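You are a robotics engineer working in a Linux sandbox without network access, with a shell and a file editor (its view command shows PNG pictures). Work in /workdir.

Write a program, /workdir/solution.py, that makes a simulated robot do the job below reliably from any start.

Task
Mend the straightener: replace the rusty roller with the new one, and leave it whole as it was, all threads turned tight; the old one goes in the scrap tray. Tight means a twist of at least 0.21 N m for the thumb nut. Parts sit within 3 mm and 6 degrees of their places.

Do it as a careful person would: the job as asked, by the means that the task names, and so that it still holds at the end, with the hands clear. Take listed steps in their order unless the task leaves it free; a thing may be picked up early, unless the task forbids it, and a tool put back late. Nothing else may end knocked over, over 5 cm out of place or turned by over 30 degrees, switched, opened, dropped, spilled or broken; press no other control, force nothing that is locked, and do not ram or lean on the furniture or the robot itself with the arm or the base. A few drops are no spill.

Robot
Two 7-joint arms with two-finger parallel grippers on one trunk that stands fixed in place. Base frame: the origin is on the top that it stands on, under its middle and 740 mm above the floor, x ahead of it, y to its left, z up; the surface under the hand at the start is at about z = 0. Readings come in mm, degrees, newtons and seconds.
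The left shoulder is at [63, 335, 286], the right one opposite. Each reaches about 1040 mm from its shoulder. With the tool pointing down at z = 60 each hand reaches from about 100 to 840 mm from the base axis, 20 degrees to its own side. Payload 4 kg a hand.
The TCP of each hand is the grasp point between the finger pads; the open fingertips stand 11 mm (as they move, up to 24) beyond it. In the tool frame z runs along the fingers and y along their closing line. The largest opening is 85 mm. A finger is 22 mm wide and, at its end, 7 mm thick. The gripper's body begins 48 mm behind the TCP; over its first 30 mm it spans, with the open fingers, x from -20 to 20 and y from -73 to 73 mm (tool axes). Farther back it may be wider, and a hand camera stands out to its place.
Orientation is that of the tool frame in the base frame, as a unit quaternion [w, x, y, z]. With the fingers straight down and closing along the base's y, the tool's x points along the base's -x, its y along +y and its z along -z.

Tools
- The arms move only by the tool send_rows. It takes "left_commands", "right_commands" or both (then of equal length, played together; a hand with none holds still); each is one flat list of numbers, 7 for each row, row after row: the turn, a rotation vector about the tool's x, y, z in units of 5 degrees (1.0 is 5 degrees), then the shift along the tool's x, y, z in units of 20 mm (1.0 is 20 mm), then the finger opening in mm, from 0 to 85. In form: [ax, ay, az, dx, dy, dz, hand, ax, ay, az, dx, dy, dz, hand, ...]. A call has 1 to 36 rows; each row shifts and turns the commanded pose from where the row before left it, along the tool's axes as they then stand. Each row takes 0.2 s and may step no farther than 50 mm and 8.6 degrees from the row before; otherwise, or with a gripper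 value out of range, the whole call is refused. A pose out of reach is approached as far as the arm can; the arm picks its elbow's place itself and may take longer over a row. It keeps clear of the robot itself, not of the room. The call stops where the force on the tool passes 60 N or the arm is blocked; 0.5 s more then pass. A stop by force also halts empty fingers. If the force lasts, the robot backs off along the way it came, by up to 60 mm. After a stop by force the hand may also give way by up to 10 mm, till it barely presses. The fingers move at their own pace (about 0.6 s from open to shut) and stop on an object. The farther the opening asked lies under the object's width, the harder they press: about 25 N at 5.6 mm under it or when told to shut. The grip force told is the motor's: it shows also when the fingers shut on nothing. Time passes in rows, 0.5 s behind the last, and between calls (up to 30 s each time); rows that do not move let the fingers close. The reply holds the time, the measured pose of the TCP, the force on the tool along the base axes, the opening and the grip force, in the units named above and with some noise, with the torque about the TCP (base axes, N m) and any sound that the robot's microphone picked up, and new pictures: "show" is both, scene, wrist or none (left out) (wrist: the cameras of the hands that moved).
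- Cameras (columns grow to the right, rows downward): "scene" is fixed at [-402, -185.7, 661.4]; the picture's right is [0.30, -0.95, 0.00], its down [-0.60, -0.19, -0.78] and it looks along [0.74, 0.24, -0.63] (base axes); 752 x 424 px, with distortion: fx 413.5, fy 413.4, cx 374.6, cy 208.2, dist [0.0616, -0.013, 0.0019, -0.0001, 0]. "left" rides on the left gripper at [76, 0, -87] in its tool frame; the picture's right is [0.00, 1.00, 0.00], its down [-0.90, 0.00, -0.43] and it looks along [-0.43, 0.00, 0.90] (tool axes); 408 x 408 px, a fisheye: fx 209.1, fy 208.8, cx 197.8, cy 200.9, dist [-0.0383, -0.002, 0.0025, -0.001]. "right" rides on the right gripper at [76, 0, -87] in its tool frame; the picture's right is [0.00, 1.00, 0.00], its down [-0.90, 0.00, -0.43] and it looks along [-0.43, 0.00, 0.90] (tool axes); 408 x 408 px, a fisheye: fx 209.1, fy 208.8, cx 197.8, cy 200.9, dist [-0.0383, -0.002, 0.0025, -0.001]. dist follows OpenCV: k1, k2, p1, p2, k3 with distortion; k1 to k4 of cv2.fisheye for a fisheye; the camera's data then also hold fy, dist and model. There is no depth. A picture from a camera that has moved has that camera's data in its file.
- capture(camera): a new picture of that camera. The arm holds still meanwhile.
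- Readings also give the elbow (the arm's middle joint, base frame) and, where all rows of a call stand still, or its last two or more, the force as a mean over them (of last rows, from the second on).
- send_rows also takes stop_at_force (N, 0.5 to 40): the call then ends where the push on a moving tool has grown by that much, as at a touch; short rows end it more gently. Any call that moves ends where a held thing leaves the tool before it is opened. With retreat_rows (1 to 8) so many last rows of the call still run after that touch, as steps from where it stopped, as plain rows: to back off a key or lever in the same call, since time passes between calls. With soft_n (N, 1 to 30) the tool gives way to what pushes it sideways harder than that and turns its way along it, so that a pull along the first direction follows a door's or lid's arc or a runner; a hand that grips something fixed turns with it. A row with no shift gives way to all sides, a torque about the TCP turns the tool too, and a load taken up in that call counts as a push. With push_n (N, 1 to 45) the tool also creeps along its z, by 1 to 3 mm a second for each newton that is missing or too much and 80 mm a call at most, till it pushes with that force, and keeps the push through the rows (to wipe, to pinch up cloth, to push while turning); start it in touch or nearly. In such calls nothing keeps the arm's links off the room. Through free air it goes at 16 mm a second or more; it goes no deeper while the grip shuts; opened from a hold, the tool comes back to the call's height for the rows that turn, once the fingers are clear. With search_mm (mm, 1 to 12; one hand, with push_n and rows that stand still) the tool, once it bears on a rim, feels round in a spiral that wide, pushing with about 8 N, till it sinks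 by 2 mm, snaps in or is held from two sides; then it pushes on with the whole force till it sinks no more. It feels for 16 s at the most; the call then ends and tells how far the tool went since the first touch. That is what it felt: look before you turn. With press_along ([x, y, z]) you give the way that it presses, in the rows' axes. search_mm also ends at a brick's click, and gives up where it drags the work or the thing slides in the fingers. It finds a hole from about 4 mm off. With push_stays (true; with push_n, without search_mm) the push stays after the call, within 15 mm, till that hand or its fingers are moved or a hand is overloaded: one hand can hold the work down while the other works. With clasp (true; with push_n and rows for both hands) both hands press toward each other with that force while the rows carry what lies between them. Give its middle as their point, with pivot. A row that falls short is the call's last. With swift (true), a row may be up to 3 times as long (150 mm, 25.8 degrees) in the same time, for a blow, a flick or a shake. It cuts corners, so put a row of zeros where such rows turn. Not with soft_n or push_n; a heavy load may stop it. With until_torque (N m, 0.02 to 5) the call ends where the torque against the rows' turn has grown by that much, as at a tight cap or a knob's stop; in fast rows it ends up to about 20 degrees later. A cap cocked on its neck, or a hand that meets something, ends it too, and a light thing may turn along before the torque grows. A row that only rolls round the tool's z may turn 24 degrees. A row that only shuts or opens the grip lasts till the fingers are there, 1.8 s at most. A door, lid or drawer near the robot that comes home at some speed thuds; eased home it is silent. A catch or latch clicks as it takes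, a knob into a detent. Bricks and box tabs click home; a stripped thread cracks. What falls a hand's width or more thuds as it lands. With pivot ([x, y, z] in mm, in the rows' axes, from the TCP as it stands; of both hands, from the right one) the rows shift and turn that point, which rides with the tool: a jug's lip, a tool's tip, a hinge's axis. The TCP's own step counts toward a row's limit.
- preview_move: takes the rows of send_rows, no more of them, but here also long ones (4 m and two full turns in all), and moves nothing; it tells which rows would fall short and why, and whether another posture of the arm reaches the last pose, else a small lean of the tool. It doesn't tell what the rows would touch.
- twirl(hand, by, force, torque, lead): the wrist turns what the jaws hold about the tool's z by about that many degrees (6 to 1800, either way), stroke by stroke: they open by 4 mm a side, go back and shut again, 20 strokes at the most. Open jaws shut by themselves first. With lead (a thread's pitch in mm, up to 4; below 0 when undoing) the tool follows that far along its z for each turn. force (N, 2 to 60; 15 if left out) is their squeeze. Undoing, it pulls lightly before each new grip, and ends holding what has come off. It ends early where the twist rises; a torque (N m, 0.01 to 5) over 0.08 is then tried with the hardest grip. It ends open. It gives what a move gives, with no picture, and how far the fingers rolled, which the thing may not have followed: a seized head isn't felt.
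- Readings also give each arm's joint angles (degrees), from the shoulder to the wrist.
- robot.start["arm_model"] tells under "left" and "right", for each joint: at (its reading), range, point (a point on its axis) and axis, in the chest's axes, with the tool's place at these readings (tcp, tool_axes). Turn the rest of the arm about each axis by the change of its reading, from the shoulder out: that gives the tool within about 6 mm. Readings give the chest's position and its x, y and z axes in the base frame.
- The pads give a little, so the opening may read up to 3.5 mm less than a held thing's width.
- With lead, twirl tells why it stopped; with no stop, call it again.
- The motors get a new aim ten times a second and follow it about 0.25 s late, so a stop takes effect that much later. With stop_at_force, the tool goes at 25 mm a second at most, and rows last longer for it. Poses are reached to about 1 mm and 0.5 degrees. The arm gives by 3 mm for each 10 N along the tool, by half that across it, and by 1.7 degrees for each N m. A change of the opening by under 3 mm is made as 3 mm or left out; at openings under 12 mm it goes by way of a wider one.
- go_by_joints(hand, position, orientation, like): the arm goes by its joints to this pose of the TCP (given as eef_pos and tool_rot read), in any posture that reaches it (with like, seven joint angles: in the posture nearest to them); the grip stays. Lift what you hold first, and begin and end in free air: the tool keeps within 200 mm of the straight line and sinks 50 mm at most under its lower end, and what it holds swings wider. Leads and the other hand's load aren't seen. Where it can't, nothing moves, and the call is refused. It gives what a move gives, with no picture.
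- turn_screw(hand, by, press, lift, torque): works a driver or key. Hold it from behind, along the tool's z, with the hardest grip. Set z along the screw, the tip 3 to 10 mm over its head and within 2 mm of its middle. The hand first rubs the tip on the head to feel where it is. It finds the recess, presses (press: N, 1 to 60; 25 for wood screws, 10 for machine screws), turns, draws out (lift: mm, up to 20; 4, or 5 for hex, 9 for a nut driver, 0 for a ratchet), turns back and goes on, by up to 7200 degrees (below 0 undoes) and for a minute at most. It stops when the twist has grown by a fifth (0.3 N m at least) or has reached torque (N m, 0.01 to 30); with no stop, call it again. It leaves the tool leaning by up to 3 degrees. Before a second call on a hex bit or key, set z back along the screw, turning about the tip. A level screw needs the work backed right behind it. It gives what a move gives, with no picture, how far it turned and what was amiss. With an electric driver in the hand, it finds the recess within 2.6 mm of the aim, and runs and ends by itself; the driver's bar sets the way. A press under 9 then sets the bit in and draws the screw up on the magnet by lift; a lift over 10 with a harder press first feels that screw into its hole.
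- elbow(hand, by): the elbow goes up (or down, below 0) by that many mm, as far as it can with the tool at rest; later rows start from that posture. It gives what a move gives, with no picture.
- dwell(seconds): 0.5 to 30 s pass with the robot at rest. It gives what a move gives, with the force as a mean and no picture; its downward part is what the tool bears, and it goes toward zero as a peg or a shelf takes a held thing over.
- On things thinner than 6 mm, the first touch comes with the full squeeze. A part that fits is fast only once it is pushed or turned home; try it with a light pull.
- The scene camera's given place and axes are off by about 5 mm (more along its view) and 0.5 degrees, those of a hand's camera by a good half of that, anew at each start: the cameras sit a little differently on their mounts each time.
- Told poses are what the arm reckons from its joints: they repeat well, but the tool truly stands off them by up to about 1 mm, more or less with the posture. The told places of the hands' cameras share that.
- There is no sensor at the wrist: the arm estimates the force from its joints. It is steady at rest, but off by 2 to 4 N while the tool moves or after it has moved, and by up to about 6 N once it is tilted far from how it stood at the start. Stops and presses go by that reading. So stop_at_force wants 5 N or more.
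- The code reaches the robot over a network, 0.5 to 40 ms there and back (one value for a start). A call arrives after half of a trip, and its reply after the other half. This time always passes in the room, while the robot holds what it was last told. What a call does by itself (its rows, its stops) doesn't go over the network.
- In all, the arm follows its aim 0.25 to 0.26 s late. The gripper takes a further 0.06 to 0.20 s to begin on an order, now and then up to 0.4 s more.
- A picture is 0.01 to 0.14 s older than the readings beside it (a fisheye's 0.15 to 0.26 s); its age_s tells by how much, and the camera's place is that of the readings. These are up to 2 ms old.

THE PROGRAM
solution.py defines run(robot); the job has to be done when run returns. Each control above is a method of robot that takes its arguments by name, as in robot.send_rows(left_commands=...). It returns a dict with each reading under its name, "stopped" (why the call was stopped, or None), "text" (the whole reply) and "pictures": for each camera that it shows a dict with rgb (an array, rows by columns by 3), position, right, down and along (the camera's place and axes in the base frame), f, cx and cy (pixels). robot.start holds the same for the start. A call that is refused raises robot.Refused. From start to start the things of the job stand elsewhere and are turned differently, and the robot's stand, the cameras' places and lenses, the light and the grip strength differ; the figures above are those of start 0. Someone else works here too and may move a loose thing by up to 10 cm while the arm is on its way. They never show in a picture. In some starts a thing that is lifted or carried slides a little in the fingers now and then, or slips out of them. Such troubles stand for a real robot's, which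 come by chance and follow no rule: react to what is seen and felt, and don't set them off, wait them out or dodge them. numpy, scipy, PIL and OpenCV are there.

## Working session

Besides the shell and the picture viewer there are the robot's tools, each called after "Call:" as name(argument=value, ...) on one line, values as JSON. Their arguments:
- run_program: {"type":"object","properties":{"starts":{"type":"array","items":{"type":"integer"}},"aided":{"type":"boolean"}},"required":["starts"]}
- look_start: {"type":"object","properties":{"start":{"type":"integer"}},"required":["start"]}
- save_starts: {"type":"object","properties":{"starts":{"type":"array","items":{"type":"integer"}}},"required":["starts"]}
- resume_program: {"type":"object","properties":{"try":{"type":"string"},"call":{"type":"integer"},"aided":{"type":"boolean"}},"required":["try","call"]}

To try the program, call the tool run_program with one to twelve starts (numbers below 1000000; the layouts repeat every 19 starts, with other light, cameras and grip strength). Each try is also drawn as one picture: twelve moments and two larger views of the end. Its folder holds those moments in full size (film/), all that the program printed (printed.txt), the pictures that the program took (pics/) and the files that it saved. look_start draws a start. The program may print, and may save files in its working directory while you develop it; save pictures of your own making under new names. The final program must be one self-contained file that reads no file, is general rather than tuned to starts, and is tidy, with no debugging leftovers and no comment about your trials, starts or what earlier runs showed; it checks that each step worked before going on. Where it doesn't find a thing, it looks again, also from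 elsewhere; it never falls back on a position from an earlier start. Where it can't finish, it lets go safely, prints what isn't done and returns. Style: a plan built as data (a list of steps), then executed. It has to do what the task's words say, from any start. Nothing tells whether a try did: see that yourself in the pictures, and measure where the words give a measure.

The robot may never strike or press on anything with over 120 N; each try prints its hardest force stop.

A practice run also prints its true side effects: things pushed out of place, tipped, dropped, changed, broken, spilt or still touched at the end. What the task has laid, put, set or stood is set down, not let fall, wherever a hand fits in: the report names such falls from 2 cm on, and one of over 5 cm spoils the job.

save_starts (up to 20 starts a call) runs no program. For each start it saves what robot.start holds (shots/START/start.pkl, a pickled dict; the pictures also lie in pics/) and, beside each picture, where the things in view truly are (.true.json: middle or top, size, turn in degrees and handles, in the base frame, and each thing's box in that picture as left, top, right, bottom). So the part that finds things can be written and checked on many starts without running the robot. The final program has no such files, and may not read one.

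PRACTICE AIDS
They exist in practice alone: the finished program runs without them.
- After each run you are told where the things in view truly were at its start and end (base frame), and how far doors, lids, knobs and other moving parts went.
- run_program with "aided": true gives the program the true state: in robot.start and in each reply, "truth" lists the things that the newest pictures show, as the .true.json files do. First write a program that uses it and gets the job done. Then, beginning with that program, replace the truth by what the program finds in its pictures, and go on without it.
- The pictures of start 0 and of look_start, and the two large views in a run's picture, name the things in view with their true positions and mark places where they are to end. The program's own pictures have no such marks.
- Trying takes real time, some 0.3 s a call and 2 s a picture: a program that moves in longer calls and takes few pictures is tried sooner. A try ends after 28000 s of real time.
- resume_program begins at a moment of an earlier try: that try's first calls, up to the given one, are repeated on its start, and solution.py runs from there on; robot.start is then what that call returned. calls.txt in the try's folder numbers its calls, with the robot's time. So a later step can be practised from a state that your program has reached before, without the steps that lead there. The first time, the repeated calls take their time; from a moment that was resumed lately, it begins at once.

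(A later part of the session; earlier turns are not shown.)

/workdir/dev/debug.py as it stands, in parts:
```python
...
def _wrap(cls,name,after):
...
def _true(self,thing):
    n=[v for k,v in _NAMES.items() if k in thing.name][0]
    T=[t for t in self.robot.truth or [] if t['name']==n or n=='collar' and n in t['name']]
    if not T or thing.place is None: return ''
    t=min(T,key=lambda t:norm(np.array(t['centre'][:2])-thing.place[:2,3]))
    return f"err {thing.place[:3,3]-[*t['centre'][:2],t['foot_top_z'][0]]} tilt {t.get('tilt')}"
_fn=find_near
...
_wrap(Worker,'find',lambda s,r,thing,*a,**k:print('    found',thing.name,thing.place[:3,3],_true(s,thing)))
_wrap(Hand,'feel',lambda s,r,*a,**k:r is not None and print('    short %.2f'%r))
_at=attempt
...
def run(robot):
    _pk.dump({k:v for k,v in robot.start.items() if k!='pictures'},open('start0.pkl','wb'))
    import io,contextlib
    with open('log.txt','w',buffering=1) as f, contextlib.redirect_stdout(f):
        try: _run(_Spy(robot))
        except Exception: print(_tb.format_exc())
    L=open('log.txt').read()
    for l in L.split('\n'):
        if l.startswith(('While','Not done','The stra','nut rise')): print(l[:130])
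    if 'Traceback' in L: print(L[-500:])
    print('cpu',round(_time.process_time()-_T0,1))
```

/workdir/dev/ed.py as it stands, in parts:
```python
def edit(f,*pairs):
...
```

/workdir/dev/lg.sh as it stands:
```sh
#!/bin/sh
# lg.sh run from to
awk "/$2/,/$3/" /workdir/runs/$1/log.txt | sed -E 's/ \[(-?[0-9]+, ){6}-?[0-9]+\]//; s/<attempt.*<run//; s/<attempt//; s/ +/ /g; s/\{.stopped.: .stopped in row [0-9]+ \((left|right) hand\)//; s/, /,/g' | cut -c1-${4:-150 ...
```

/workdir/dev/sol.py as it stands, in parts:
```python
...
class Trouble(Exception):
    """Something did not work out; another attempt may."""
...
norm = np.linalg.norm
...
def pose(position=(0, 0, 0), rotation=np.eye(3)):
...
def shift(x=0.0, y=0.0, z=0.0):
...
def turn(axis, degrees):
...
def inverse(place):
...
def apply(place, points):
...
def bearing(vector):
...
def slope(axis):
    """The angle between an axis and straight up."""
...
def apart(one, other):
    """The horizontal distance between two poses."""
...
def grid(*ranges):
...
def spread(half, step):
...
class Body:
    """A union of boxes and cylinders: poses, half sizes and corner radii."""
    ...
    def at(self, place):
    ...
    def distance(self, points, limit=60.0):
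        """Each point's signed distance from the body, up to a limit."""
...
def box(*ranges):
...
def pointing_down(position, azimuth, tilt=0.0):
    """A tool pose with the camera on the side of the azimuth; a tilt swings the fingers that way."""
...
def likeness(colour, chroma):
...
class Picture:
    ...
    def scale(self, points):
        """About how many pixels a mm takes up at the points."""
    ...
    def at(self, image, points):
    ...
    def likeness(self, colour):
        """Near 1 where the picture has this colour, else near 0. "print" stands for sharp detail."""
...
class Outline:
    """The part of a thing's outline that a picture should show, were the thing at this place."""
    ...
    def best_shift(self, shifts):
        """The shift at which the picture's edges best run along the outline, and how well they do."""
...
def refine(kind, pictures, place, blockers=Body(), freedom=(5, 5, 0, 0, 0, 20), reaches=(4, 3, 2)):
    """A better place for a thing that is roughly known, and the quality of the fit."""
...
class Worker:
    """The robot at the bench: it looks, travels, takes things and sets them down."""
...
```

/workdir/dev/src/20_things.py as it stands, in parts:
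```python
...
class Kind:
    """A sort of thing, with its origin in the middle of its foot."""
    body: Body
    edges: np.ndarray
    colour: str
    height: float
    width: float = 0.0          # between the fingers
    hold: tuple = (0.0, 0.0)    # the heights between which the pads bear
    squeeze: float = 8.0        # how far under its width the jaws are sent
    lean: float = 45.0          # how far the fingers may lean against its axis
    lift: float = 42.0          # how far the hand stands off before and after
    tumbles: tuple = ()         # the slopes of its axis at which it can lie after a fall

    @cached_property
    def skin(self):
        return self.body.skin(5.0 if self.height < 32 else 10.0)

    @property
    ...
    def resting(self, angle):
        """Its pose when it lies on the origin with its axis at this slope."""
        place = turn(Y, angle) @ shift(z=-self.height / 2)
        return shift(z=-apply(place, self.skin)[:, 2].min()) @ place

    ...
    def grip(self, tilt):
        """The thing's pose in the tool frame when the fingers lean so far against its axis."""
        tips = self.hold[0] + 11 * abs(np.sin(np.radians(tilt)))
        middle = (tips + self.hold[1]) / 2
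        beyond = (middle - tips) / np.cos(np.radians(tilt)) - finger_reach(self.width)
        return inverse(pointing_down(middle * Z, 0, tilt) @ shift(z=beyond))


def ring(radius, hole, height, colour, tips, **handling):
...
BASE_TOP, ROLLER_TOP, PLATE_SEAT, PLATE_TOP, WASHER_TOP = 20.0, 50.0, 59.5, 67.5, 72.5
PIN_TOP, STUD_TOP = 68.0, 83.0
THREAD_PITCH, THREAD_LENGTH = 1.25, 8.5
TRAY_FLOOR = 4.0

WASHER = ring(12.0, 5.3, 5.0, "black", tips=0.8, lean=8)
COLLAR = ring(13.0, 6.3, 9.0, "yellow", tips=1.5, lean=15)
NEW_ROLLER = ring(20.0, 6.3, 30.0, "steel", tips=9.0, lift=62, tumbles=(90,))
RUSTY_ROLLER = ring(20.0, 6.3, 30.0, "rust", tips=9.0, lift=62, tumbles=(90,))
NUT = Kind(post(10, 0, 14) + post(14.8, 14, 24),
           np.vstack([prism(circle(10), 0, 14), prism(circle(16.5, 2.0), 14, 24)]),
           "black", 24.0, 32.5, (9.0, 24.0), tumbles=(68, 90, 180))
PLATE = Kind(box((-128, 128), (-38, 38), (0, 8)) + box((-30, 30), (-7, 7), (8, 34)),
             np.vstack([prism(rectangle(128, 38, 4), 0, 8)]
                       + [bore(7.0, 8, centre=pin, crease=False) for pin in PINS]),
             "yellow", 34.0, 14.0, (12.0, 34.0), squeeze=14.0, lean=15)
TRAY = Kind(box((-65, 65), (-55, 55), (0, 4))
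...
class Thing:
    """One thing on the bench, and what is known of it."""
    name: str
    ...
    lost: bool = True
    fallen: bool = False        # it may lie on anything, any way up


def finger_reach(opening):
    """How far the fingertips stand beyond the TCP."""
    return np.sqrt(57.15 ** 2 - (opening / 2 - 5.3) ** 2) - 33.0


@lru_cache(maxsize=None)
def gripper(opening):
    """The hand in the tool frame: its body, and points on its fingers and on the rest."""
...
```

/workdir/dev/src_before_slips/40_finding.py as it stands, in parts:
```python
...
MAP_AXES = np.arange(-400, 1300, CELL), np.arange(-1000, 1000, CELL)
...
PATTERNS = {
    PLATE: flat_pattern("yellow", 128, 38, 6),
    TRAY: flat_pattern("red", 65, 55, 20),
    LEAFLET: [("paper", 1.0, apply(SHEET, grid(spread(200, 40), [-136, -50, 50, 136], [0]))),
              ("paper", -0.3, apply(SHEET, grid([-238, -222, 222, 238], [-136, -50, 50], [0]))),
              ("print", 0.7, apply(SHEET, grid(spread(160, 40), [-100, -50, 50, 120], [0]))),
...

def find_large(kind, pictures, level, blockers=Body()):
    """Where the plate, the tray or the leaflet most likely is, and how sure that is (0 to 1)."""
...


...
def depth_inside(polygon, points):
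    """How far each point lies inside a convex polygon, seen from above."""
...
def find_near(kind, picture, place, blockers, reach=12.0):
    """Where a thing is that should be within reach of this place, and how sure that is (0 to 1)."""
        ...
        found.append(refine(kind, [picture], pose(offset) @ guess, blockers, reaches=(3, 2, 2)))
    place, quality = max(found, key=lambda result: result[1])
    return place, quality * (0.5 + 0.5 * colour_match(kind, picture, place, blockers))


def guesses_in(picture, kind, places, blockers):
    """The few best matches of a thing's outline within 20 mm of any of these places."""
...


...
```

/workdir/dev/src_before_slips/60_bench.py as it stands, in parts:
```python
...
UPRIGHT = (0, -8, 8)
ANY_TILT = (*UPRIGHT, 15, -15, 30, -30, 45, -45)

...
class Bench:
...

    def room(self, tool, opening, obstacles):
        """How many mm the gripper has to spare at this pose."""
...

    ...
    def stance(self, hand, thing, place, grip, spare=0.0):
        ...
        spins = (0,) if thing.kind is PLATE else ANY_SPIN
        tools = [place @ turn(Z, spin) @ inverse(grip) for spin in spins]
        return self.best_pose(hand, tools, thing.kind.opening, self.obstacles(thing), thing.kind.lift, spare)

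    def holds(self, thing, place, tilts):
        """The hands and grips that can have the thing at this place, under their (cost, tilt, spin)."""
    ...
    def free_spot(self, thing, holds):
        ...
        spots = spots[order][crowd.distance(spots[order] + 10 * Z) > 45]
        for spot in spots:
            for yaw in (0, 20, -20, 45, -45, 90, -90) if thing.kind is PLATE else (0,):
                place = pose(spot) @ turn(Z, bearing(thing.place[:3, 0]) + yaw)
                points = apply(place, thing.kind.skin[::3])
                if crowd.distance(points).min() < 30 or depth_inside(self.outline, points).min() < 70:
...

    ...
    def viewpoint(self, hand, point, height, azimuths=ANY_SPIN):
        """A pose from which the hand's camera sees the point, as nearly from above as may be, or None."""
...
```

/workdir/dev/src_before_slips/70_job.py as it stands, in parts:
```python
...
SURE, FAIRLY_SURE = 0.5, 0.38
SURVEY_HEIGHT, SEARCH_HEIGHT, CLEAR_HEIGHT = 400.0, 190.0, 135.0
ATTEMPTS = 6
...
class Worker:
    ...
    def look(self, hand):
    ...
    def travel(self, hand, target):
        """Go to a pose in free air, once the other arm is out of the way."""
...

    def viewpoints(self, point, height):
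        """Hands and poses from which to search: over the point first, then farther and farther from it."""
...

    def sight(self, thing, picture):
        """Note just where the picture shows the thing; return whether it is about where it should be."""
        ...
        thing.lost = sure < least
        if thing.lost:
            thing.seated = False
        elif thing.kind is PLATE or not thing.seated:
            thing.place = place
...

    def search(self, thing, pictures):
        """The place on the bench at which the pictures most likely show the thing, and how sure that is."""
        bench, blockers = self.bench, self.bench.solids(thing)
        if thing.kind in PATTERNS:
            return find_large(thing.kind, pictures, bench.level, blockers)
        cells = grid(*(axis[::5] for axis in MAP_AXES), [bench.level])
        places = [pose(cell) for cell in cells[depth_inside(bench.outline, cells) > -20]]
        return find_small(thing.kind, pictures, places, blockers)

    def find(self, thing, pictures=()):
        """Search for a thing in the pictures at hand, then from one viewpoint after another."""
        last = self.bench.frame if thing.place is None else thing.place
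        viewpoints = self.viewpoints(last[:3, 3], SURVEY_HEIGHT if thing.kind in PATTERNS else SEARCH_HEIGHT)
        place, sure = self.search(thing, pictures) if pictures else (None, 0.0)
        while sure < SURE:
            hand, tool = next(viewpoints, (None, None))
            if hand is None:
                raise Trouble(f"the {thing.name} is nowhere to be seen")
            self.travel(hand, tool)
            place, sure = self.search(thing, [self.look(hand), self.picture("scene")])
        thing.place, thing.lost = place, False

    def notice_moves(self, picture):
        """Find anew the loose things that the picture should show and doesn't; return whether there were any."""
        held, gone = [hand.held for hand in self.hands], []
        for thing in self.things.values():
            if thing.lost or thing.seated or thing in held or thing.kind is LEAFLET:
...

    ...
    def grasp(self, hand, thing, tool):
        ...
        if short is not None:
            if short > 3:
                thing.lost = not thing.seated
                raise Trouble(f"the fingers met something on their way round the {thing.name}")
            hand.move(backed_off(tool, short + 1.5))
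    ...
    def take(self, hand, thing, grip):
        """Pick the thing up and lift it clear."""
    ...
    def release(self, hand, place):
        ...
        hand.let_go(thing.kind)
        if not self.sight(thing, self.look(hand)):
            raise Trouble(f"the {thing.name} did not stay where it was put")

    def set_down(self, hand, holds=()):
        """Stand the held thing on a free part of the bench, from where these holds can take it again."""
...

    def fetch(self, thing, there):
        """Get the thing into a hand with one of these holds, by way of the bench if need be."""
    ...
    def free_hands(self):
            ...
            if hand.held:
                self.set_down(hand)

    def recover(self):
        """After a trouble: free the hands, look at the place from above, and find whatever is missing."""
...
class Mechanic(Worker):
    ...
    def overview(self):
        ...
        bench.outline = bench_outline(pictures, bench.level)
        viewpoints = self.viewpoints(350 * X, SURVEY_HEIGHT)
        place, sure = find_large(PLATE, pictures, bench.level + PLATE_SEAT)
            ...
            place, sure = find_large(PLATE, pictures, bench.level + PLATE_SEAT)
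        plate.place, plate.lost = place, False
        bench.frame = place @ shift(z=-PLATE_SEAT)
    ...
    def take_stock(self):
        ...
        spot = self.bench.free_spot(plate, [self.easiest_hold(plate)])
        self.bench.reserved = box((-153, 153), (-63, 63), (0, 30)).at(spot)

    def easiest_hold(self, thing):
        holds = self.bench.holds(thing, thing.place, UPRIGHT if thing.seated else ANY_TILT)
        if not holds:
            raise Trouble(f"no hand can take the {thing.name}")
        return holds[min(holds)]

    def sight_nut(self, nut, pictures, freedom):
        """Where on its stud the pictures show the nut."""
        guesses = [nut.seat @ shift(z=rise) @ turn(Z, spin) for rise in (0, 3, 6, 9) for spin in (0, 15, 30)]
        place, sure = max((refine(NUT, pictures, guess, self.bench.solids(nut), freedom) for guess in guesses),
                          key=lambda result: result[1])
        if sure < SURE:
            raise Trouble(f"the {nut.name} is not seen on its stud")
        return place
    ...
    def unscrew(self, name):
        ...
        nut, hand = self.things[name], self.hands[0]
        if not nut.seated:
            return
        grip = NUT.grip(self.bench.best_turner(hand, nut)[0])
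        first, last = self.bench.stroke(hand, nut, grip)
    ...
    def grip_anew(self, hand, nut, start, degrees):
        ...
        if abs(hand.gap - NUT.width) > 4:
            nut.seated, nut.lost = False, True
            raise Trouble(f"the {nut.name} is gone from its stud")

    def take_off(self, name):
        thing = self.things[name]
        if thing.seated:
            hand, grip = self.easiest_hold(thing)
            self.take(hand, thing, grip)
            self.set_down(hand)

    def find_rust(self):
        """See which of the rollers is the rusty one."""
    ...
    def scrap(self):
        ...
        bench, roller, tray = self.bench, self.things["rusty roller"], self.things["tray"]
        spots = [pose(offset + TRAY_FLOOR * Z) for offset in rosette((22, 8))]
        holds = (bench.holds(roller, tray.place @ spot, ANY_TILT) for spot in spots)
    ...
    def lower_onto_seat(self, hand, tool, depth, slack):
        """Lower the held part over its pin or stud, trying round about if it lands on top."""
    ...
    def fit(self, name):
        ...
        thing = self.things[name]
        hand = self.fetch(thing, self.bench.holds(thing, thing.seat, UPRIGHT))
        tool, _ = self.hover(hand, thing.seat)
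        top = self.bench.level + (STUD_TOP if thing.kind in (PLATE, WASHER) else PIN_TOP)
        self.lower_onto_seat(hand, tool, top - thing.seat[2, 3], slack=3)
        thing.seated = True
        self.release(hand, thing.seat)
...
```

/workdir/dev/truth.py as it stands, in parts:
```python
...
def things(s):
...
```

```bash
cd /workdir/dev && cat > e.py <<'E'
from ed import edit
edit('20_things.py',
('''        """The thing's pose in the tool frame when the fingers lean so far against its axis."""
''','''        """The thing's pose in the tool frame when the fingers lean so far against its axis."""
        if abs(tilt) > 90:  # It stands on its head, which the pads take with their corners.
            corner = shift(11 * np.sign(tilt), 0, finger_reach(self.width))
            return corner @ inverse(pointing_down((self.height - 1) * Z, 0, tilt))
'''),
('''tumbles=(68, 90, 180))''','''lean=135, tumbles=(68, 90, 180))'''))
edit('40_finding.py',
('def guesses_in',None,'''def can_lie(kind, place, blockers, level):
    """Whether there is room for the thing at this place, and something under it."""
    points = apply(place, kind.skin)
    core = 0.8 * points + 0.2 * points.mean(0)
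    borne = points[:, 2].min() < level + 1 or blockers.distance(points - 1.5 * Z).min() < 0
    return borne and np.mean(blockers.distance(core) < 0) < 0.35


def guesses_in(picture, kind, places, blockers, level):
    """The few best matches of a thing's outline within 20 mm of any of these places."""
    middles = np.array(places)[:, :3] @ (0, 0, kind.height / 2, 1)
    detail = picture.at(picture.likeness("print") * picture.clear,
                        middles[:, None] + grid([-14, 0, 14], [-14, 0, 14], [0]))
    worth_trying = (detail.max(1) > 0.5) & (picture.scale(middles) * kind.width > 9)
    shifts = grid(spread(20, 2.5), spread(20, 2.5), [0])
    guesses = []
    for place in itertools.compress(places, worth_trying):
        offset, score = Outline(picture, kind, place, blockers).best_shift(shifts)
        guess = pose(offset) @ place
        if score > 0.3 and can_lie(kind, guess, blockers, level):
            guesses.append((score, guess))
    return [guess for _, guess in sorted(guesses, key=lambda each: -each[0])[:8]]


def find_small(kind, pictures, places, blockers, level):
    """Where near any of these places a small part most likely is, and how sure that is (0 to 1)."""
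    best = None, 0.0
    for source in pictures:
        for guess in guesses_in(source, kind, places, blockers, level):
            found = [find_near(kind, picture, guess, blockers, 5 + 6 / picture.scale(guess[:3, 3]))
                     for picture in pictures]
            weights = np.array([(Outline(picture, kind, guess, blockers).share * picture.scale(guess[:3, 3])) ** 2
                                for picture in pictures])
            votes = weights * [sure for _, sure in found] / (weights.sum() + (4 / kind.width) ** 2)
            if votes.sum() > best[1]:
                best = found[votes.argmax()][0], votes.sum()
        if best[1] > 0.75:
            break
    return best
'''))
edit('60_bench.py',
('30, -30, 45, -45)','30, -30, 45, -45, 135, -135)'),
('''    def room(self''','''    def stands(self, thing):
        """Whether the thing stands upright on the bench itself."""
        return thing.place[2, 3] < self.level + 2 and slope(thing.place[:3, 2]) < 4

    def resting_places(self, thing):
        """Poses, 40 mm apart, in which a lost thing may lie."""
        cells = grid(*(axis[::5] for axis in MAP_AXES), [self.level])
        cells = cells[depth_inside(self.outline, cells) > -20]
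        if not thing.fallen:
            return [pose(cell) for cell in cells]
        spots, solids = list(cells), self.solids(thing)
        for place, size in zip(solids.poses, solids.sizes):
            top = place[2, 3] + size[2] - self.level
            if 2 < top < STUD_TOP and size[0] * size[1] >= 400:
                spots += list(cells[Body(place, size).distance(cells + top * Z) < 28] + top * Z)
        places = [pose(spot) @ attitude for spot in spots for attitude in thing.kind.attitudes]
        return places if thing.seat is None else [*places, thing.seat, shift(z=thing.kind.depth) @ thing.seat]

    def room(self'''),
('''        tools = [place @ turn(Z, spin) @ inverse(grip) for spin in spins]
''','''        tools = [place @ turn(Z, spin) @ inverse(grip) for spin in spins]
        askew = min(abs(tool[2, 1]) for tool in tools) + 0.1
        tools = [tool for tool in tools if slope(-tool[:3, 2]) < 50 and abs(tool[2, 1]) < askew]
'''),
('''        for spot in spots:
            for yaw in (0, 20, -20, 45, -45, 90, -90) if thing.kind is PLATE else (0,):
                place = pose(spot) @ turn(Z, bearing(thing.place[:3, 0]) + yaw)
''','''        head_down = holds[0][1][2, 2] > 0  # Held so, it can only be laid on its side.
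        for spot in spots:
            for yaw in (0, 20, -20, 45, -45, 90, -90) if thing.kind is PLATE or head_down else (0,):
                place = pose(spot) @ turn(Z, bearing(thing.place[:3, 0]) + yaw) @ thing.kind.resting(90 * head_down)
'''))
edit('20_things.py',
('''    lean: float = 45.0 ''','''    depth: float = 0.0          # how far it goes down over its pin or stud
    lean: float = 45.0 '''),
('tips=0.8, lean=8)','tips=0.8, depth=STUD_TOP - PLATE_TOP, lean=8)'),
('tips=1.5, lean=15)','tips=1.5, depth=PIN_TOP - ROLLER_TOP, lean=15)'),
('NEW_ROLLER = ','NUT = Kind','''NEW_ROLLER, RUSTY_ROLLER = (ring(20.0, 6.3, 30.0, colour, tips=9.0, depth=PIN_TOP - BASE_TOP, lift=62, tumbles=(90,))
                            for colour in ("steel", "rust"))
'''),
('lean=135, ','depth=THREAD_LENGTH, lean=135, '),
('squeeze=14.0, lean=15','squeeze=14.0, depth=STUD_TOP - PLATE_SEAT, lean=15'))
edit('70_job.py',
('SURVEY_HEIGHT, SEARCH_HEIGHT, CLEAR_HEIGHT = 400.0, 190.0, 135.0','SURVEY_HEIGHT, SEARCH_HEIGHT, CLEAR_HEIGHT, CLOSE_HEIGHT = 400.0, 190.0, 135.0, 90.0'),
('    def viewpoints(self','    def sight(self','''    def views(self, point, height):
        """Go to one viewpoint after another, first over the point, and yield the pictures taken there."""
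        cells = grid(np.arange(-150, 900, 280), np.arange(-700, 701, 280), [0])
        cells = cells[depth_inside(self.bench.outline, cells) > 0]
        for over in [point, *sorted(cells, key=lambda cell: norm(cell - point))]:
            hand = min(self.hands, key=lambda each: abs(norm(over - each.arm.foot) - 480) + 200 * each.parked)
            tool = self.bench.viewpoint(hand, over, height)
            if tool is not None:
                self.travel(hand, tool)
                yield [self.look(hand), self.picture("scene")]

'''),
('''        if thing.lost:
            thing.seated = False
        elif''','''        if thing.lost:
            thing.seated, thing.fallen = False, not self.bench.stands(thing)
        elif'''),
('    def search(self','    def notice_moves','''    def search(self, thing, pictures):
        """The place at which the pictures most likely show the thing, and how sure that is."""
        bench, kind, blockers = self.bench, thing.kind, self.bench.solids(thing)
        if kind not in PATTERNS:
            return find_small(kind, pictures, bench.resting_places(thing), blockers, bench.level)
        heights = (0, PLATE_SEAT) if thing.fallen and kind is PLATE else (0,)
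        place, sure = surest(find_large(kind, pictures, bench.level + height, blockers) for height in heights)
        if kind is PLATE and place[:3, 0] @ thing.place[:3, 0] < 0:
            place = place @ turn(Z, 180)
        return place, sure

    def find(self, thing, pictures=()):
        """Search for a thing in the pictures at hand, then from one viewpoint after another."""
        last = self.bench.frame if thing.place is None else thing.place
        views = self.views(last[:3, 3], SURVEY_HEIGHT if thing.kind in PATTERNS else SEARCH_HEIGHT)
        for view in filter(None, itertools.chain([pictures], views)):
            place, sure = self.search(thing, view)
            if thing.fallen and sure > FAIRLY_SURE:
                closer = self.views(place[:3, 3], CLOSE_HEIGHT + place[2, 3] - self.bench.level)
                place, sure = self.search(thing, next(closer, view)[:1] + view)
            if sure > SURE:
                return thing.found_at(place)
        thing.fallen = True
        raise Trouble(f"the {thing.name} is nowhere to be seen")

'''),
('''            if short > 3:
                thing.lost = not thing.seated
''','''            if short > 3:
                thing.lost = thing.fallen = not thing.seated
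'''),
('''            thing.lost = not thing.seated
            raise Trouble(f"the fingers missed''','''            thing.lost = thing.fallen = not thing.seated
            raise Trouble(f"the fingers missed'''),
('''        if not self.sight(thing, self.look(hand)):
''','''        if not self.sight(thing, self.look(hand)):
            thing.fallen = True
'''),
('''    def fetch(self''','''    def easiest_hold(self, thing):
        holds = self.bench.holds(thing, thing.place, UPRIGHT if thing.seated else ANY_TILT)
        if not holds:
            raise Trouble(f"no hand can take the {thing.name}")
        return holds[min(holds)]

    def stand_on_bench(self, thing):
        while not self.bench.stands(thing):
            hand, grip = self.easiest_hold(thing)
            self.take(hand, thing, grip)
            self.set_down(hand)

    def fetch(self'''),
('''        if thing.lost:
            self.find(thing)
        here =''','''        if slope(thing.place[:3, 2]) > 4:
            self.stand_on_bench(thing)
        here ='''),
('''        viewpoints = self.viewpoints(350 * X''','        plate.place, plate.lost = place, False','''        views = self.views(350 * X, SURVEY_HEIGHT)
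        place, sure = find_large(PLATE, pictures, bench.level + PLATE_SEAT)
        while sure < 0.4:
            view = next(views, None)
            if view is None:
                raise Trouble("the straightener is nowhere to be seen")
            pictures += view
            place, sure = find_large(PLATE, pictures, bench.level + PLATE_SEAT)
'''),
('''        self.bench.reserved = box((-153, 153), (-63, 63), (0, 30)).at(spot)
''','    def sight_nut','''        self.bench.reserved = box((-153, 153), (-63, 63), (0, 30)).at(spot)

'''),
('''        if not nut.seated:
            return
''','''        if not nut.seated:
            return self.stand_on_bench(nut)
'''),
('''                self.set_down(hand)
                return
''','''                return self.set_down(hand)
'''),
('nut.seated, nut.lost = False, True','nut.seated, nut.lost, nut.fallen = False, True, True'),
('    def take_off','    def find_rust','''    def take_off(self, name):
        self.stand_on_bench(self.things[name])

'''),
('''        spots = [pose(offset + TRAY_FLOOR''','''        if (np.abs(apply(inverse(tray.place) @ roller.place, 15 * Z)) < (50, 40, 28)).all():
            return None
        spots = [pose(offset + TRAY_FLOOR'''),
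('''        hand = self.fetch(thing, self.bench.holds(thing, thing.seat, UPRIGHT))''','''        if thing.seated:
            return
        hand = self.fetch(thing, self.bench.holds(thing, thing.seat, UPRIGHT))'''),
('''        top = self.bench.level + (STUD_TOP''','        thing.seated = True','''        self.lower_onto_seat(hand, tool, thing.kind.depth, slack=3)
'''),
('''        place, sure = max((refine(NUT''','        if sure < SURE:','''        place, sure = surest(refine(NUT, pictures, guess, self.bench.solids(nut), freedom) for guess in guesses)
'''),
)
edit('40_finding.py',
('def find_large','''def surest(findings):
    return max(findings, key=lambda finding: finding[1])


def find_large'''),
('max(found, key=lambda result: result[1])','surest(found)'))
edit('20_things.py',
('''any way up
''','''any way up

    def found_at(self, place):
        self.place, self.lost, self.fallen = place, False, False
        if self.seat is not None and apart(place, self.seat) < 6 and slope(place[:3, 2]) < 4:
            self.seated = abs(place[2, 3] - self.seat[2, 3]) < (THREAD_LENGTH + 3 if self.kind is NUT else 2)
        if self.seated:
            self.place = self.seat
'''))
E
python3 e.py; ./build.sh sol.py; python3 - <<'E'
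from sol import *
np.set_printoptions(suppress=True,precision=2)
for t in (135,-135):
    g=NUT.grip(t); pl=NUT.resting(180); tool=pl@inverse(g); f=apply(tool,gripper(32)[1]); print(t,slope(-tool[:3,2]),f[f[:,2].argmin()],g[2,2],NUT.grip(45)[2,2])
for a in (0,68,90,180): print(NUT.resting(a)[:3].round(1).tolist())
print(len(NUT.attitudes),len(NEW_ROLLER.attitudes))
E
```

```text
135 45.0 [ -0.03 -19.75   0.97] 0.7071067811865475 -0.7071067811865476
-135 45.000000000000014 [  0.03 -16.     0.97] 0.7071067811865475 -0.7071067811865476
[[1.0, 0.0, 0.0, 0.0], [0.0, 1.0, 0.0, 0.0], [0.0, 0.0, 1.0, 0.0]]
[[0.4, 0.0, 0.9, -11.1], [0.0, 1.0, 0.0, 0.0], [-0.9, 0.0, 0.4, 9.3]]
[[0.0, 0.0, 1.0, -12.0], [0.0, 1.0, 0.0, 0.0], [-1.0, 0.0, 0.0, 14.8]]
[[-1.0, 0.0, 0.0, -0.0], [0.0, 1.0, 0.0, 0.0], [-0.0, 0.0, -1.0, 24.0]]
38 19
```

```bash
cd /workdir/dev && cat > e.py <<'E'
from ed import edit
edit('20_things.py',('-apply(place, self.skin)[:, 2].min()','-apply(place, self.edges[:, 0])[:, 2].min()'))
edit('40_finding.py',('level + 1 or blockers.distance(points - 1.5 * Z)','level + 2 or blockers.distance(points - 2 * Z)'))
edit('/workdir/dev/debug.py',
('''    return f"err {thing.place[:3,3]-[*t['centre'][:2],t['foot_top_z'][0]]} tilt {t.get('tilt')}"''',
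'''    return f"err {apply(thing.place,thing.kind.height/2*Z)-t['centre']} tilt {slope(thing.place[:3,2]):.0f}/{t.get('tilt')}"'''),
('''_wrap(Hand,'feel',''','''_se=Worker.search
def _search(s,thing,pictures):
    t0=_time.process_time(); r=_se(s,thing,pictures)
    print('    search',thing.name,thing.fallen,[p.n for p in pictures],r[0] is not None and (r[0][:3,3]-s.bench.level*Z,round(slope(r[0][:3,2]))),'sure %.2f'%r[1],'cpu %.1f'%(_time.process_time()-t0)); return r
Worker.search=_search
_wrap(Hand,'feel','''),
("'nut rise'","'DROP'"))
E
python3 e.py; ./build.sh sol.py; ./build.sh ../solution.py debug.py inject.py
```

```text
(no output)
```

Call:
run_program(starts=[9,10,11], aided=true)

```text
start 9: the program ran to its end; ended at 1198 s after 599 calls; force stops 0; side effects: none; picture: runs/023_start9/film.png
truly, at the start (base frame, mm): roller middle [334.0, 111.0, 27.0], turned -131.0 degrees; roller middle [285.0, 55.0, 27.0], turned -131.0 degrees; roller middle [236.0, 0.0, 27.0], turned -131.0 degrees; roller middle [75.0, -69.0, 7.0], turned -12.0 degrees; roller middle [228.0, 56.0, 27.0], turned -131.0 degrees; bridge plate middle [269.0, 69.0, 68.0], turned -131.0 degrees; black washer middle [326.0, 168.0, 62.0], turned -131.0 degrees; black washer middle [178.0, 0.0, 62.0], turned -131.0 degrees; thumb nut middle [326.0, 168.0, 79.0], turned -17.0 degrees; thumb nut middle [178.0, 0.0, 79.0], turned -32.0 degrees; rusty roller middle [277.0, 112.0, 27.0], turned -131.0 degrees; scrap top [523.0, 135.0, -4.0], turned -151.0 degrees; leaflet middle [443.0, -240.0, 124.0], turned -130.0 degrees; scrap tray middle [523.0, 135.0, 9.0], turned -151.0 degrees
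truly, at the end (base frame, mm): roller middle [334.0, 111.0, 27.0], turned -131.0 degrees; bronze collar middle [334.0, 111.0, 46.0], turned -131.0 degrees; roller middle [285.0, 55.0, 27.0], turned -131.0 degrees; bronze collar middle [285.0, 55.0, 46.0], turned -131.0 degrees; roller middle [236.0, 0.0, 27.0], turned -131.0 degrees; bronze collar middle [236.0, 0.0, 46.0], turned -131.0 degrees; roller middle [276.0, 112.0, 27.0], turned 29.0 degrees; bronze collar middle [276.0, 112.0, 46.0], turned -123.0 degrees; roller middle [228.0, 56.0, 27.0], turned -131.0 degrees; bronze collar middle [228.0, 56.0, 46.0], turned -131.0 degrees; bridge plate middle [269.0, 70.0, 68.0], turned -132.0 degrees; black washer middle [393.0, 114.0, -6.0], turned 174.0 degrees; black washer middle [352.0, 0.0, -6.0], turned 139.0 degrees; thumb nut middle [425.0, 201.0, 6.0], turned -80.0 degrees; thumb nut middle [288.0, -57.0, 6.0], turned 174.0 degrees; rusty roller middle [525.0, 135.0, 11.0], turned -138.0 degrees
DROP first washer [389.76 114.81  77.6 ]
While trying to take off the first washer: the first washer slipped out of the fingers
DROP collar [411.71  53.56  69.3 ]
While trying to take off its collar: the collar slipped out of the fingers
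While trying to fit the new roller: the new roller does not go onto its seat
While trying to put the first washer back: the first washer does not keep still
While trying to put the first washer back: the first washer does not keep still
While trying to put the first washer back: the first washer does not keep still
While trying to put the first washer back: the first washer does not keep still
While trying to put the first washer back: the first washer does not keep still
While trying to put the first washer back: the first washer does not keep still
Not done: put the first washer back; put the second washer back; screw the first nut tight; screw the second nut tight; take the h
cpu 91.6

start 10: the program ran to its end; ended at 718 s after 341 calls; force stops 0; side effects: none; picture: runs/023_start10/film.png
truly, at the start (base frame, mm): roller middle [337.0, -159.0, 31.0], turned -91.0 degrees; roller middle [336.0, -233.0, 31.0], turned -91.0 degrees; roller middle [148.0, -140.0, 11.0], turned -83.0 degrees; roller middle [292.0, -196.0, 31.0], turned -91.0 degrees; bridge plate middle [315.0, -159.0, 73.0], turned -91.0 degrees; black washer middle [294.0, -47.0, 67.0], turned -91.0 degrees; black washer middle [291.0, -271.0, 67.0], turned -91.0 degrees; thumb nut middle [294.0, -47.0, 83.0], turned -91.0 degrees; thumb nut middle [291.0, -271.0, 85.0], turned -168.0 degrees; rusty roller middle [293.0, -122.0, 31.0], turned -91.0 degrees; scrap top [426.0, 212.0, 0.0], turned -120.0 degrees; leaflet middle [611.0, -122.0, 129.0], turned -95.0 degrees; scrap tray middle [426.0, 212.0, 14.0], turned -120.0 degrees
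truly, at the end (base frame, mm): roller middle [337.0, -85.0, 31.0], turned -91.0 degrees; bronze collar middle [337.0, -85.0, 51.0], turned -90.0 degrees; roller middle [336.0, -159.0, 31.0], turned -90.0 degrees; bronze collar middle [337.0, -159.0, 51.0], turned -90.0 degrees; roller middle [335.0, -233.0, 31.0], turned -91.0 degrees; bronze collar middle [335.0, -233.0, 51.0], turned -91.0 degrees; roller middle [293.0, -121.0, 31.0], turned -103.0 degrees; bronze collar middle [293.0, -121.0, 51.0], turned 16.0 degrees; roller middle [292.0, -196.0, 31.0], turned -91.0 degrees; bronze collar middle [292.0, -196.0, 51.0], turned -91.0 degrees; bridge plate middle [400.0, -147.0, 23.0], turned -90.0 degrees; black washer middle [264.0, 8.0, -1.0], turned -80.0 degrees; black washer middle [216.0, -177.0, -1.0], turned -179.0 degrees; thumb nut middle [217.0, -58.0, 10.0], turned -110.0 degrees; thumb nut middle [217.0, -272.0, 10.0], turned -52.0 degrees; rusty roller middle [423.0, 214.0, 15.0], turned -12.0 degrees
DROP first washer [265.07   8.6   79.1 ]
While trying to take off the first washer: the first washer slipped out of the fingers
DROP second washer [ 291.38 -270.73   92.6 ]
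While trying to take off the second washer: the second washer slipped out of the fingers
DROP second washer [ 291.26 -271.03  100.6 ]
While trying to take off the second washer: the second washer slipped out of the fingers
DROP plate [ 313.74 -158.62   85.59]
While trying to take off the plate: the plate slipped out of the fingers
DROP plate [ 385.5  -143.27   93.7 ]
While trying to take off the plate: the plate slipped out of the fingers
DROP collar [ 190.3  -201.78   53.59]
While trying to take off its collar: the collar slipped out of the fingers
DROP rusty roller [ 292.76 -121.54   47.9 ]
While trying to put the rusty roller in the scrap tray: the rusty roller slipped out of the fingers
While trying to put the plate back: no hand can move the plate
While trying to put the plate back: no hand can move the plate
While trying to put the plate back: no hand can move the plate
While trying to put the plate back: no hand can move the plate
While trying to put the plate back: no hand can move the plate
While trying to put the plate back: no hand can move the plate
Not done: put the plate back; put the first washer back; put the second washer back; screw the first nut tight; screw the second n
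cpu 90.9

start 11: the program ran to its end; ended at 839 s after 294 calls; force stops 0; side effects: st rusty was dropped, not set down; picture: runs/023_start11/film.png
truly, at the start (base frame, mm): roller middle [285.0, 170.0, 27.0], turned -105.0 degrees; roller middle [266.0, 98.0, 27.0], turned -105.0 degrees; roller middle [247.0, 27.0, 27.0], turned -105.0 degrees; roller middle [111.0, 18.0, 7.0], turned 75.0 degrees; roller middle [214.0, 73.0, 27.0], turned -105.0 degrees; bridge plate middle [245.0, 104.0, 69.0], turned -105.0 degrees; black washer middle [252.0, 218.0, 63.0], turned -105.0 degrees; black washer middle [195.0, 1.0, 63.0], turned -105.0 degrees; thumb nut middle [252.0, 218.0, 79.0], turned -105.0 degrees; thumb nut middle [195.0, 1.0, 80.0], turned 4.0 degrees; rusty roller middle [233.0, 145.0, 27.0], turned -105.0 degrees; scrap top [353.0, 371.0, -4.0], turned -101.0 degrees; leaflet middle [506.0, 9.0, 125.0], turned -86.0 degrees; scrap tray middle [353.0, 371.0, 10.0], turned -101.0 degrees
truly, at the end (base frame, mm): roller middle [285.0, 170.0, 27.0], turned -106.0 degrees; bronze collar middle [285.0, 170.0, 47.0], turned -106.0 degrees; roller middle [266.0, 98.0, 27.0], turned -105.0 degrees; bronze collar middle [266.0, 98.0, 47.0], turned -105.0 degrees; roller middle [247.0, 27.0, 27.0], turned -105.0 degrees; bronze collar middle [247.0, 27.0, 47.0], turned -105.0 degrees; roller middle [111.0, 18.0, 7.0], turned 75.0 degrees; bronze collar middle [240.0, 295.0, -3.0], turned -120.0 degrees; roller middle [214.0, 73.0, 27.0], turned -105.0 degrees; bronze collar middle [214.0, 73.0, 47.0], turned -105.0 degrees; bridge plate middle [344.0, -169.0, 9.0], turned -84.0 degrees; black washer middle [167.0,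 192.0, -5.0], turned -179.0 degrees; black washer middle [327.0, 40.0, -5.0], turned -179.0 degrees; thumb nut middle [141.0, 290.0, 6.0], turned -131.0 degrees; thumb nut middle [144.0, 103.0, 6.0], turned -12.0 degrees; rusty roller middle [351.0, 683.0, 12.0], turned -90.0 degrees
While trying to measure the straightener: the views of the plate do not agree
DROP first nut [192.03 220.38  72.38]
While trying to unscrew the first nut: the first nut slipped out of the fingers
DROP second washer [195.11   2.12 101.4 ]
While trying to take off the second washer: the second washer slipped out of the fingers
DROP rusty roller [232.5  146.89  40.  ]
While trying to put the rusty roller in the scrap tray: the rusty roller slipped out of the fingers
DROP rusty roller [232.27 146.33  54.  ]
While trying to put the rusty roller in the scrap tray: the rusty roller slipped out of the fingers
DROP rusty roller [251.6  202.92 119.8 ]
While trying to put the rusty roller in the scrap tray: the rusty roller slipped out of the fingers
While trying to put the rusty roller in the scrap tray: the left arm finds no clear way
While trying to put the rusty roller in the scrap tray: the left arm finds no clear way
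While trying to put the rusty roller in the scrap tray: the left arm finds no clear way
Not done: put the rusty roller in the scrap tray; fit the new roller; put the collar back; put the plate back; put the first washe
cpu 278.1
```

```bash
cd /workdir/dev && ./lg.sh 023_start9 "STEP fit the new roller" "STEP put the collar" 150 | grep -v "move<lower_onto\|move<feel\|move<go\|feel<lower" | head -50; ./lg.sh 023_start9 "STEP put the first washer" "While" 150 | head -24
```

```text
STEP fit the new roller
 #224 580.6 l se set_opening<take [366.5,587.0,500.2] [-2.1,0.9,0.8] 0.05 54.3 
 #225 583.9 r go _sw2<go [453.6,-260.7,500.3] [-0.1,-1.9,-5.1] 0.1 54.1 
 #226 589.9 l go _sw2<go [117.9,-71.5,85.5] [-0.9,-0.3,0.9] 0.11 54.3 
 shot 42 left approach<take<fetch<fit
 near steel moved [3.25 1.52 0. ] sure 0.91
 sight new roller True [ 76.39 -70.14 -8.1 ] err [ 1.39 -1.14 -0.1 ] tilt 0/0
 #231 596.2 l se feel<grasp [76.3,-70.3,23.4] [-1.3,0.2,1.5] 0.32 54.3 
 #232 597.9 l se set_opening<grasp [76.4,-70.3,23.6] [-1.2,-0.1,1.4] 0.33 40.0 
 shot 43 left measure_grip<take<fetch<fit
 near steel moved [ 0.6 -0.7 0. ] sure 0.65
 grip new roller [ 0.66 -0.4 31.71] err [ 1.05 -1.92 -0.1 ] tilt 0/0
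 #235 602.1 l se lift<_lift2 [76.5,-69.5,84.5] [-0.5,1.0,-1.9] 0.0 39.5 
 #237 605.9 l go _sw2<go [275.4,112.4,122.3] [-1.2,-1.2,-1.2] 0.16 39.5 
 shot 44 left measure_grip<hover<fit
 near steel moved [ 0.32 -2.89 0. ] sure 0.31
 grip new roller [ 0.66 -0.4 31.71] err [ 1.39 -1.75 17.3 ] tilt 0/0
 short 17.30
 short 17.00
 short 17.00
 short 16.90
 short 17.10
 short 16.90
 short 17.00
 short 17.40
 short 17.00
 short 16.90
 short 17.10
 short 18.30
 short 17.10
 short 17.20
 short 16.90
 short 17.10
 short 16.90
While trying to fit the new roller: the new roller does not go onto its seat
 #292 668.2 l se move<free_hands [278.7,112.1,125.9] [-2.9,-0.4,-3.6] -0.07 39.5 
 #293 670.4 l go _sw2<go [199.1,-111.6,85.2] [0.1,0.2,-2.9] 0.15 39.5 
 shot 45 left measure_grip<hover<set_down<free_hands
 near steel moved [-1.48 -2.26 0. ] sure 0.30
 grip new roller [ 0.66 -0.4 31.71] err [ 0.56 -1.95 16.8 ] tilt 0/1
 #296 674.4 l se feel<set_down [198.9,-111.9,40.6] [0.7,0.9,-0.7] 0.22 39.5 : touch"}
 short 17.00
 #297 675.3 l se move<set_down [199.5,-111.1,85.8] [-1.6,-0.9,-1.4] 0.08 39.5 
 #298 676.7 l go _sw2<go [167.4,-175.3,85.1] [-0.9,0.9,-0.8] 0.09 39.5 
 shot 46 left measure_grip<hover<set_down<free_hands
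 near steel moved [-1.55 -1.99 0. ] sure 0.35
 grip new roller [ 0.66 -0.4 31.71] err [ 0.16 -1.71 16.8 ] tilt 0/0
 #301 680.7 l se feel<set_down [167.7,-175.8,40.3] [-1.6,1.5,1.6] 0.32 39.5 : touch"}
 short 16.70
 #302 682.6 l se let_go<release [167.2,-175.0,102.9] [-1.4,-0.2,-0.7] 0.07 54.3 
STEP put the first washer back
 #368 787.3 r se set_opening<take [268.9,69.9,129.6] [0.4,-1.4,-2.9] 0.06 36.4 
 #369 800.3 r go _sw2<go [424.8,82.8,91.5] [1.5,-2.0,0.0] -0.06 36.4 
 #370 801.2 r se move<go [393.0,114.9,58.1] [1.4,-1.2,-0.4] -0.01 36.4 
 shot 61 right approach<take<fetch<fit
 near black moved [-0.01 -0.51 0. ] sure 0.43
 sight first washer False [393.33 114.53 -8.1 ] err [0.33 0.53 0.4 ] tilt 0/0
 search first washer False [61] (array([255.25,-85.52,0. ]),0) sure 0.41 cpu 0.5
 #373 803.8 r se move<go [425.0,82.7,58.0] [0.2,-0.5,-1.0] 0.17 36.4 
 #374 808.7 r go _sw2<go [393.3,114.7,181.7] [1.4,-2.1,-1.5] -0.09 36.4 
 shot 62 right views<find<approach<take
 shot 63 scene views<find<approach<take
 search first washer False [62,63] (array([392.85,113.33,0. ]),0) sure 0.73 cpu 1.9
 found first washer [392.85 113.33 -8.1 ] err [-0.15 -0.67 0.4 ] tilt 0/0
 #378 816.9 r go _sw2<go [393.0,68.5,58.0] [1.4,-1.9,0.2] -0.05 36.4 
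 #379 817.8 r se move<go [393.1,113.5,58.3] [2.2,-2.4,-1.3] -0.11 36.4 
 shot 64 right approach<take<fetch<fit
 near black moved [0.24 0.52 0. ] sure 0.40
 sight first washer False [392.85 113.33 -8.1 ] err [-0.15 -0.67 0.4 ] tilt 0/0
 search first washer False [64] (array([254.27,-84.53,0. ]),0) sure 0.42 cpu 0.5
 #382 820.4 r se move<go [392.7,68.1,58.7] [0.9,-0.2,-0.6] 0.08 36.4 
 #383 825.5 r go _sw2<go [393.2,113.0,181.5] [2.8,-1.6,-3.8] 0.04 36.4 
 shot 65 right views<find<approach<take
 shot 66 scene views<find<approach<take
```

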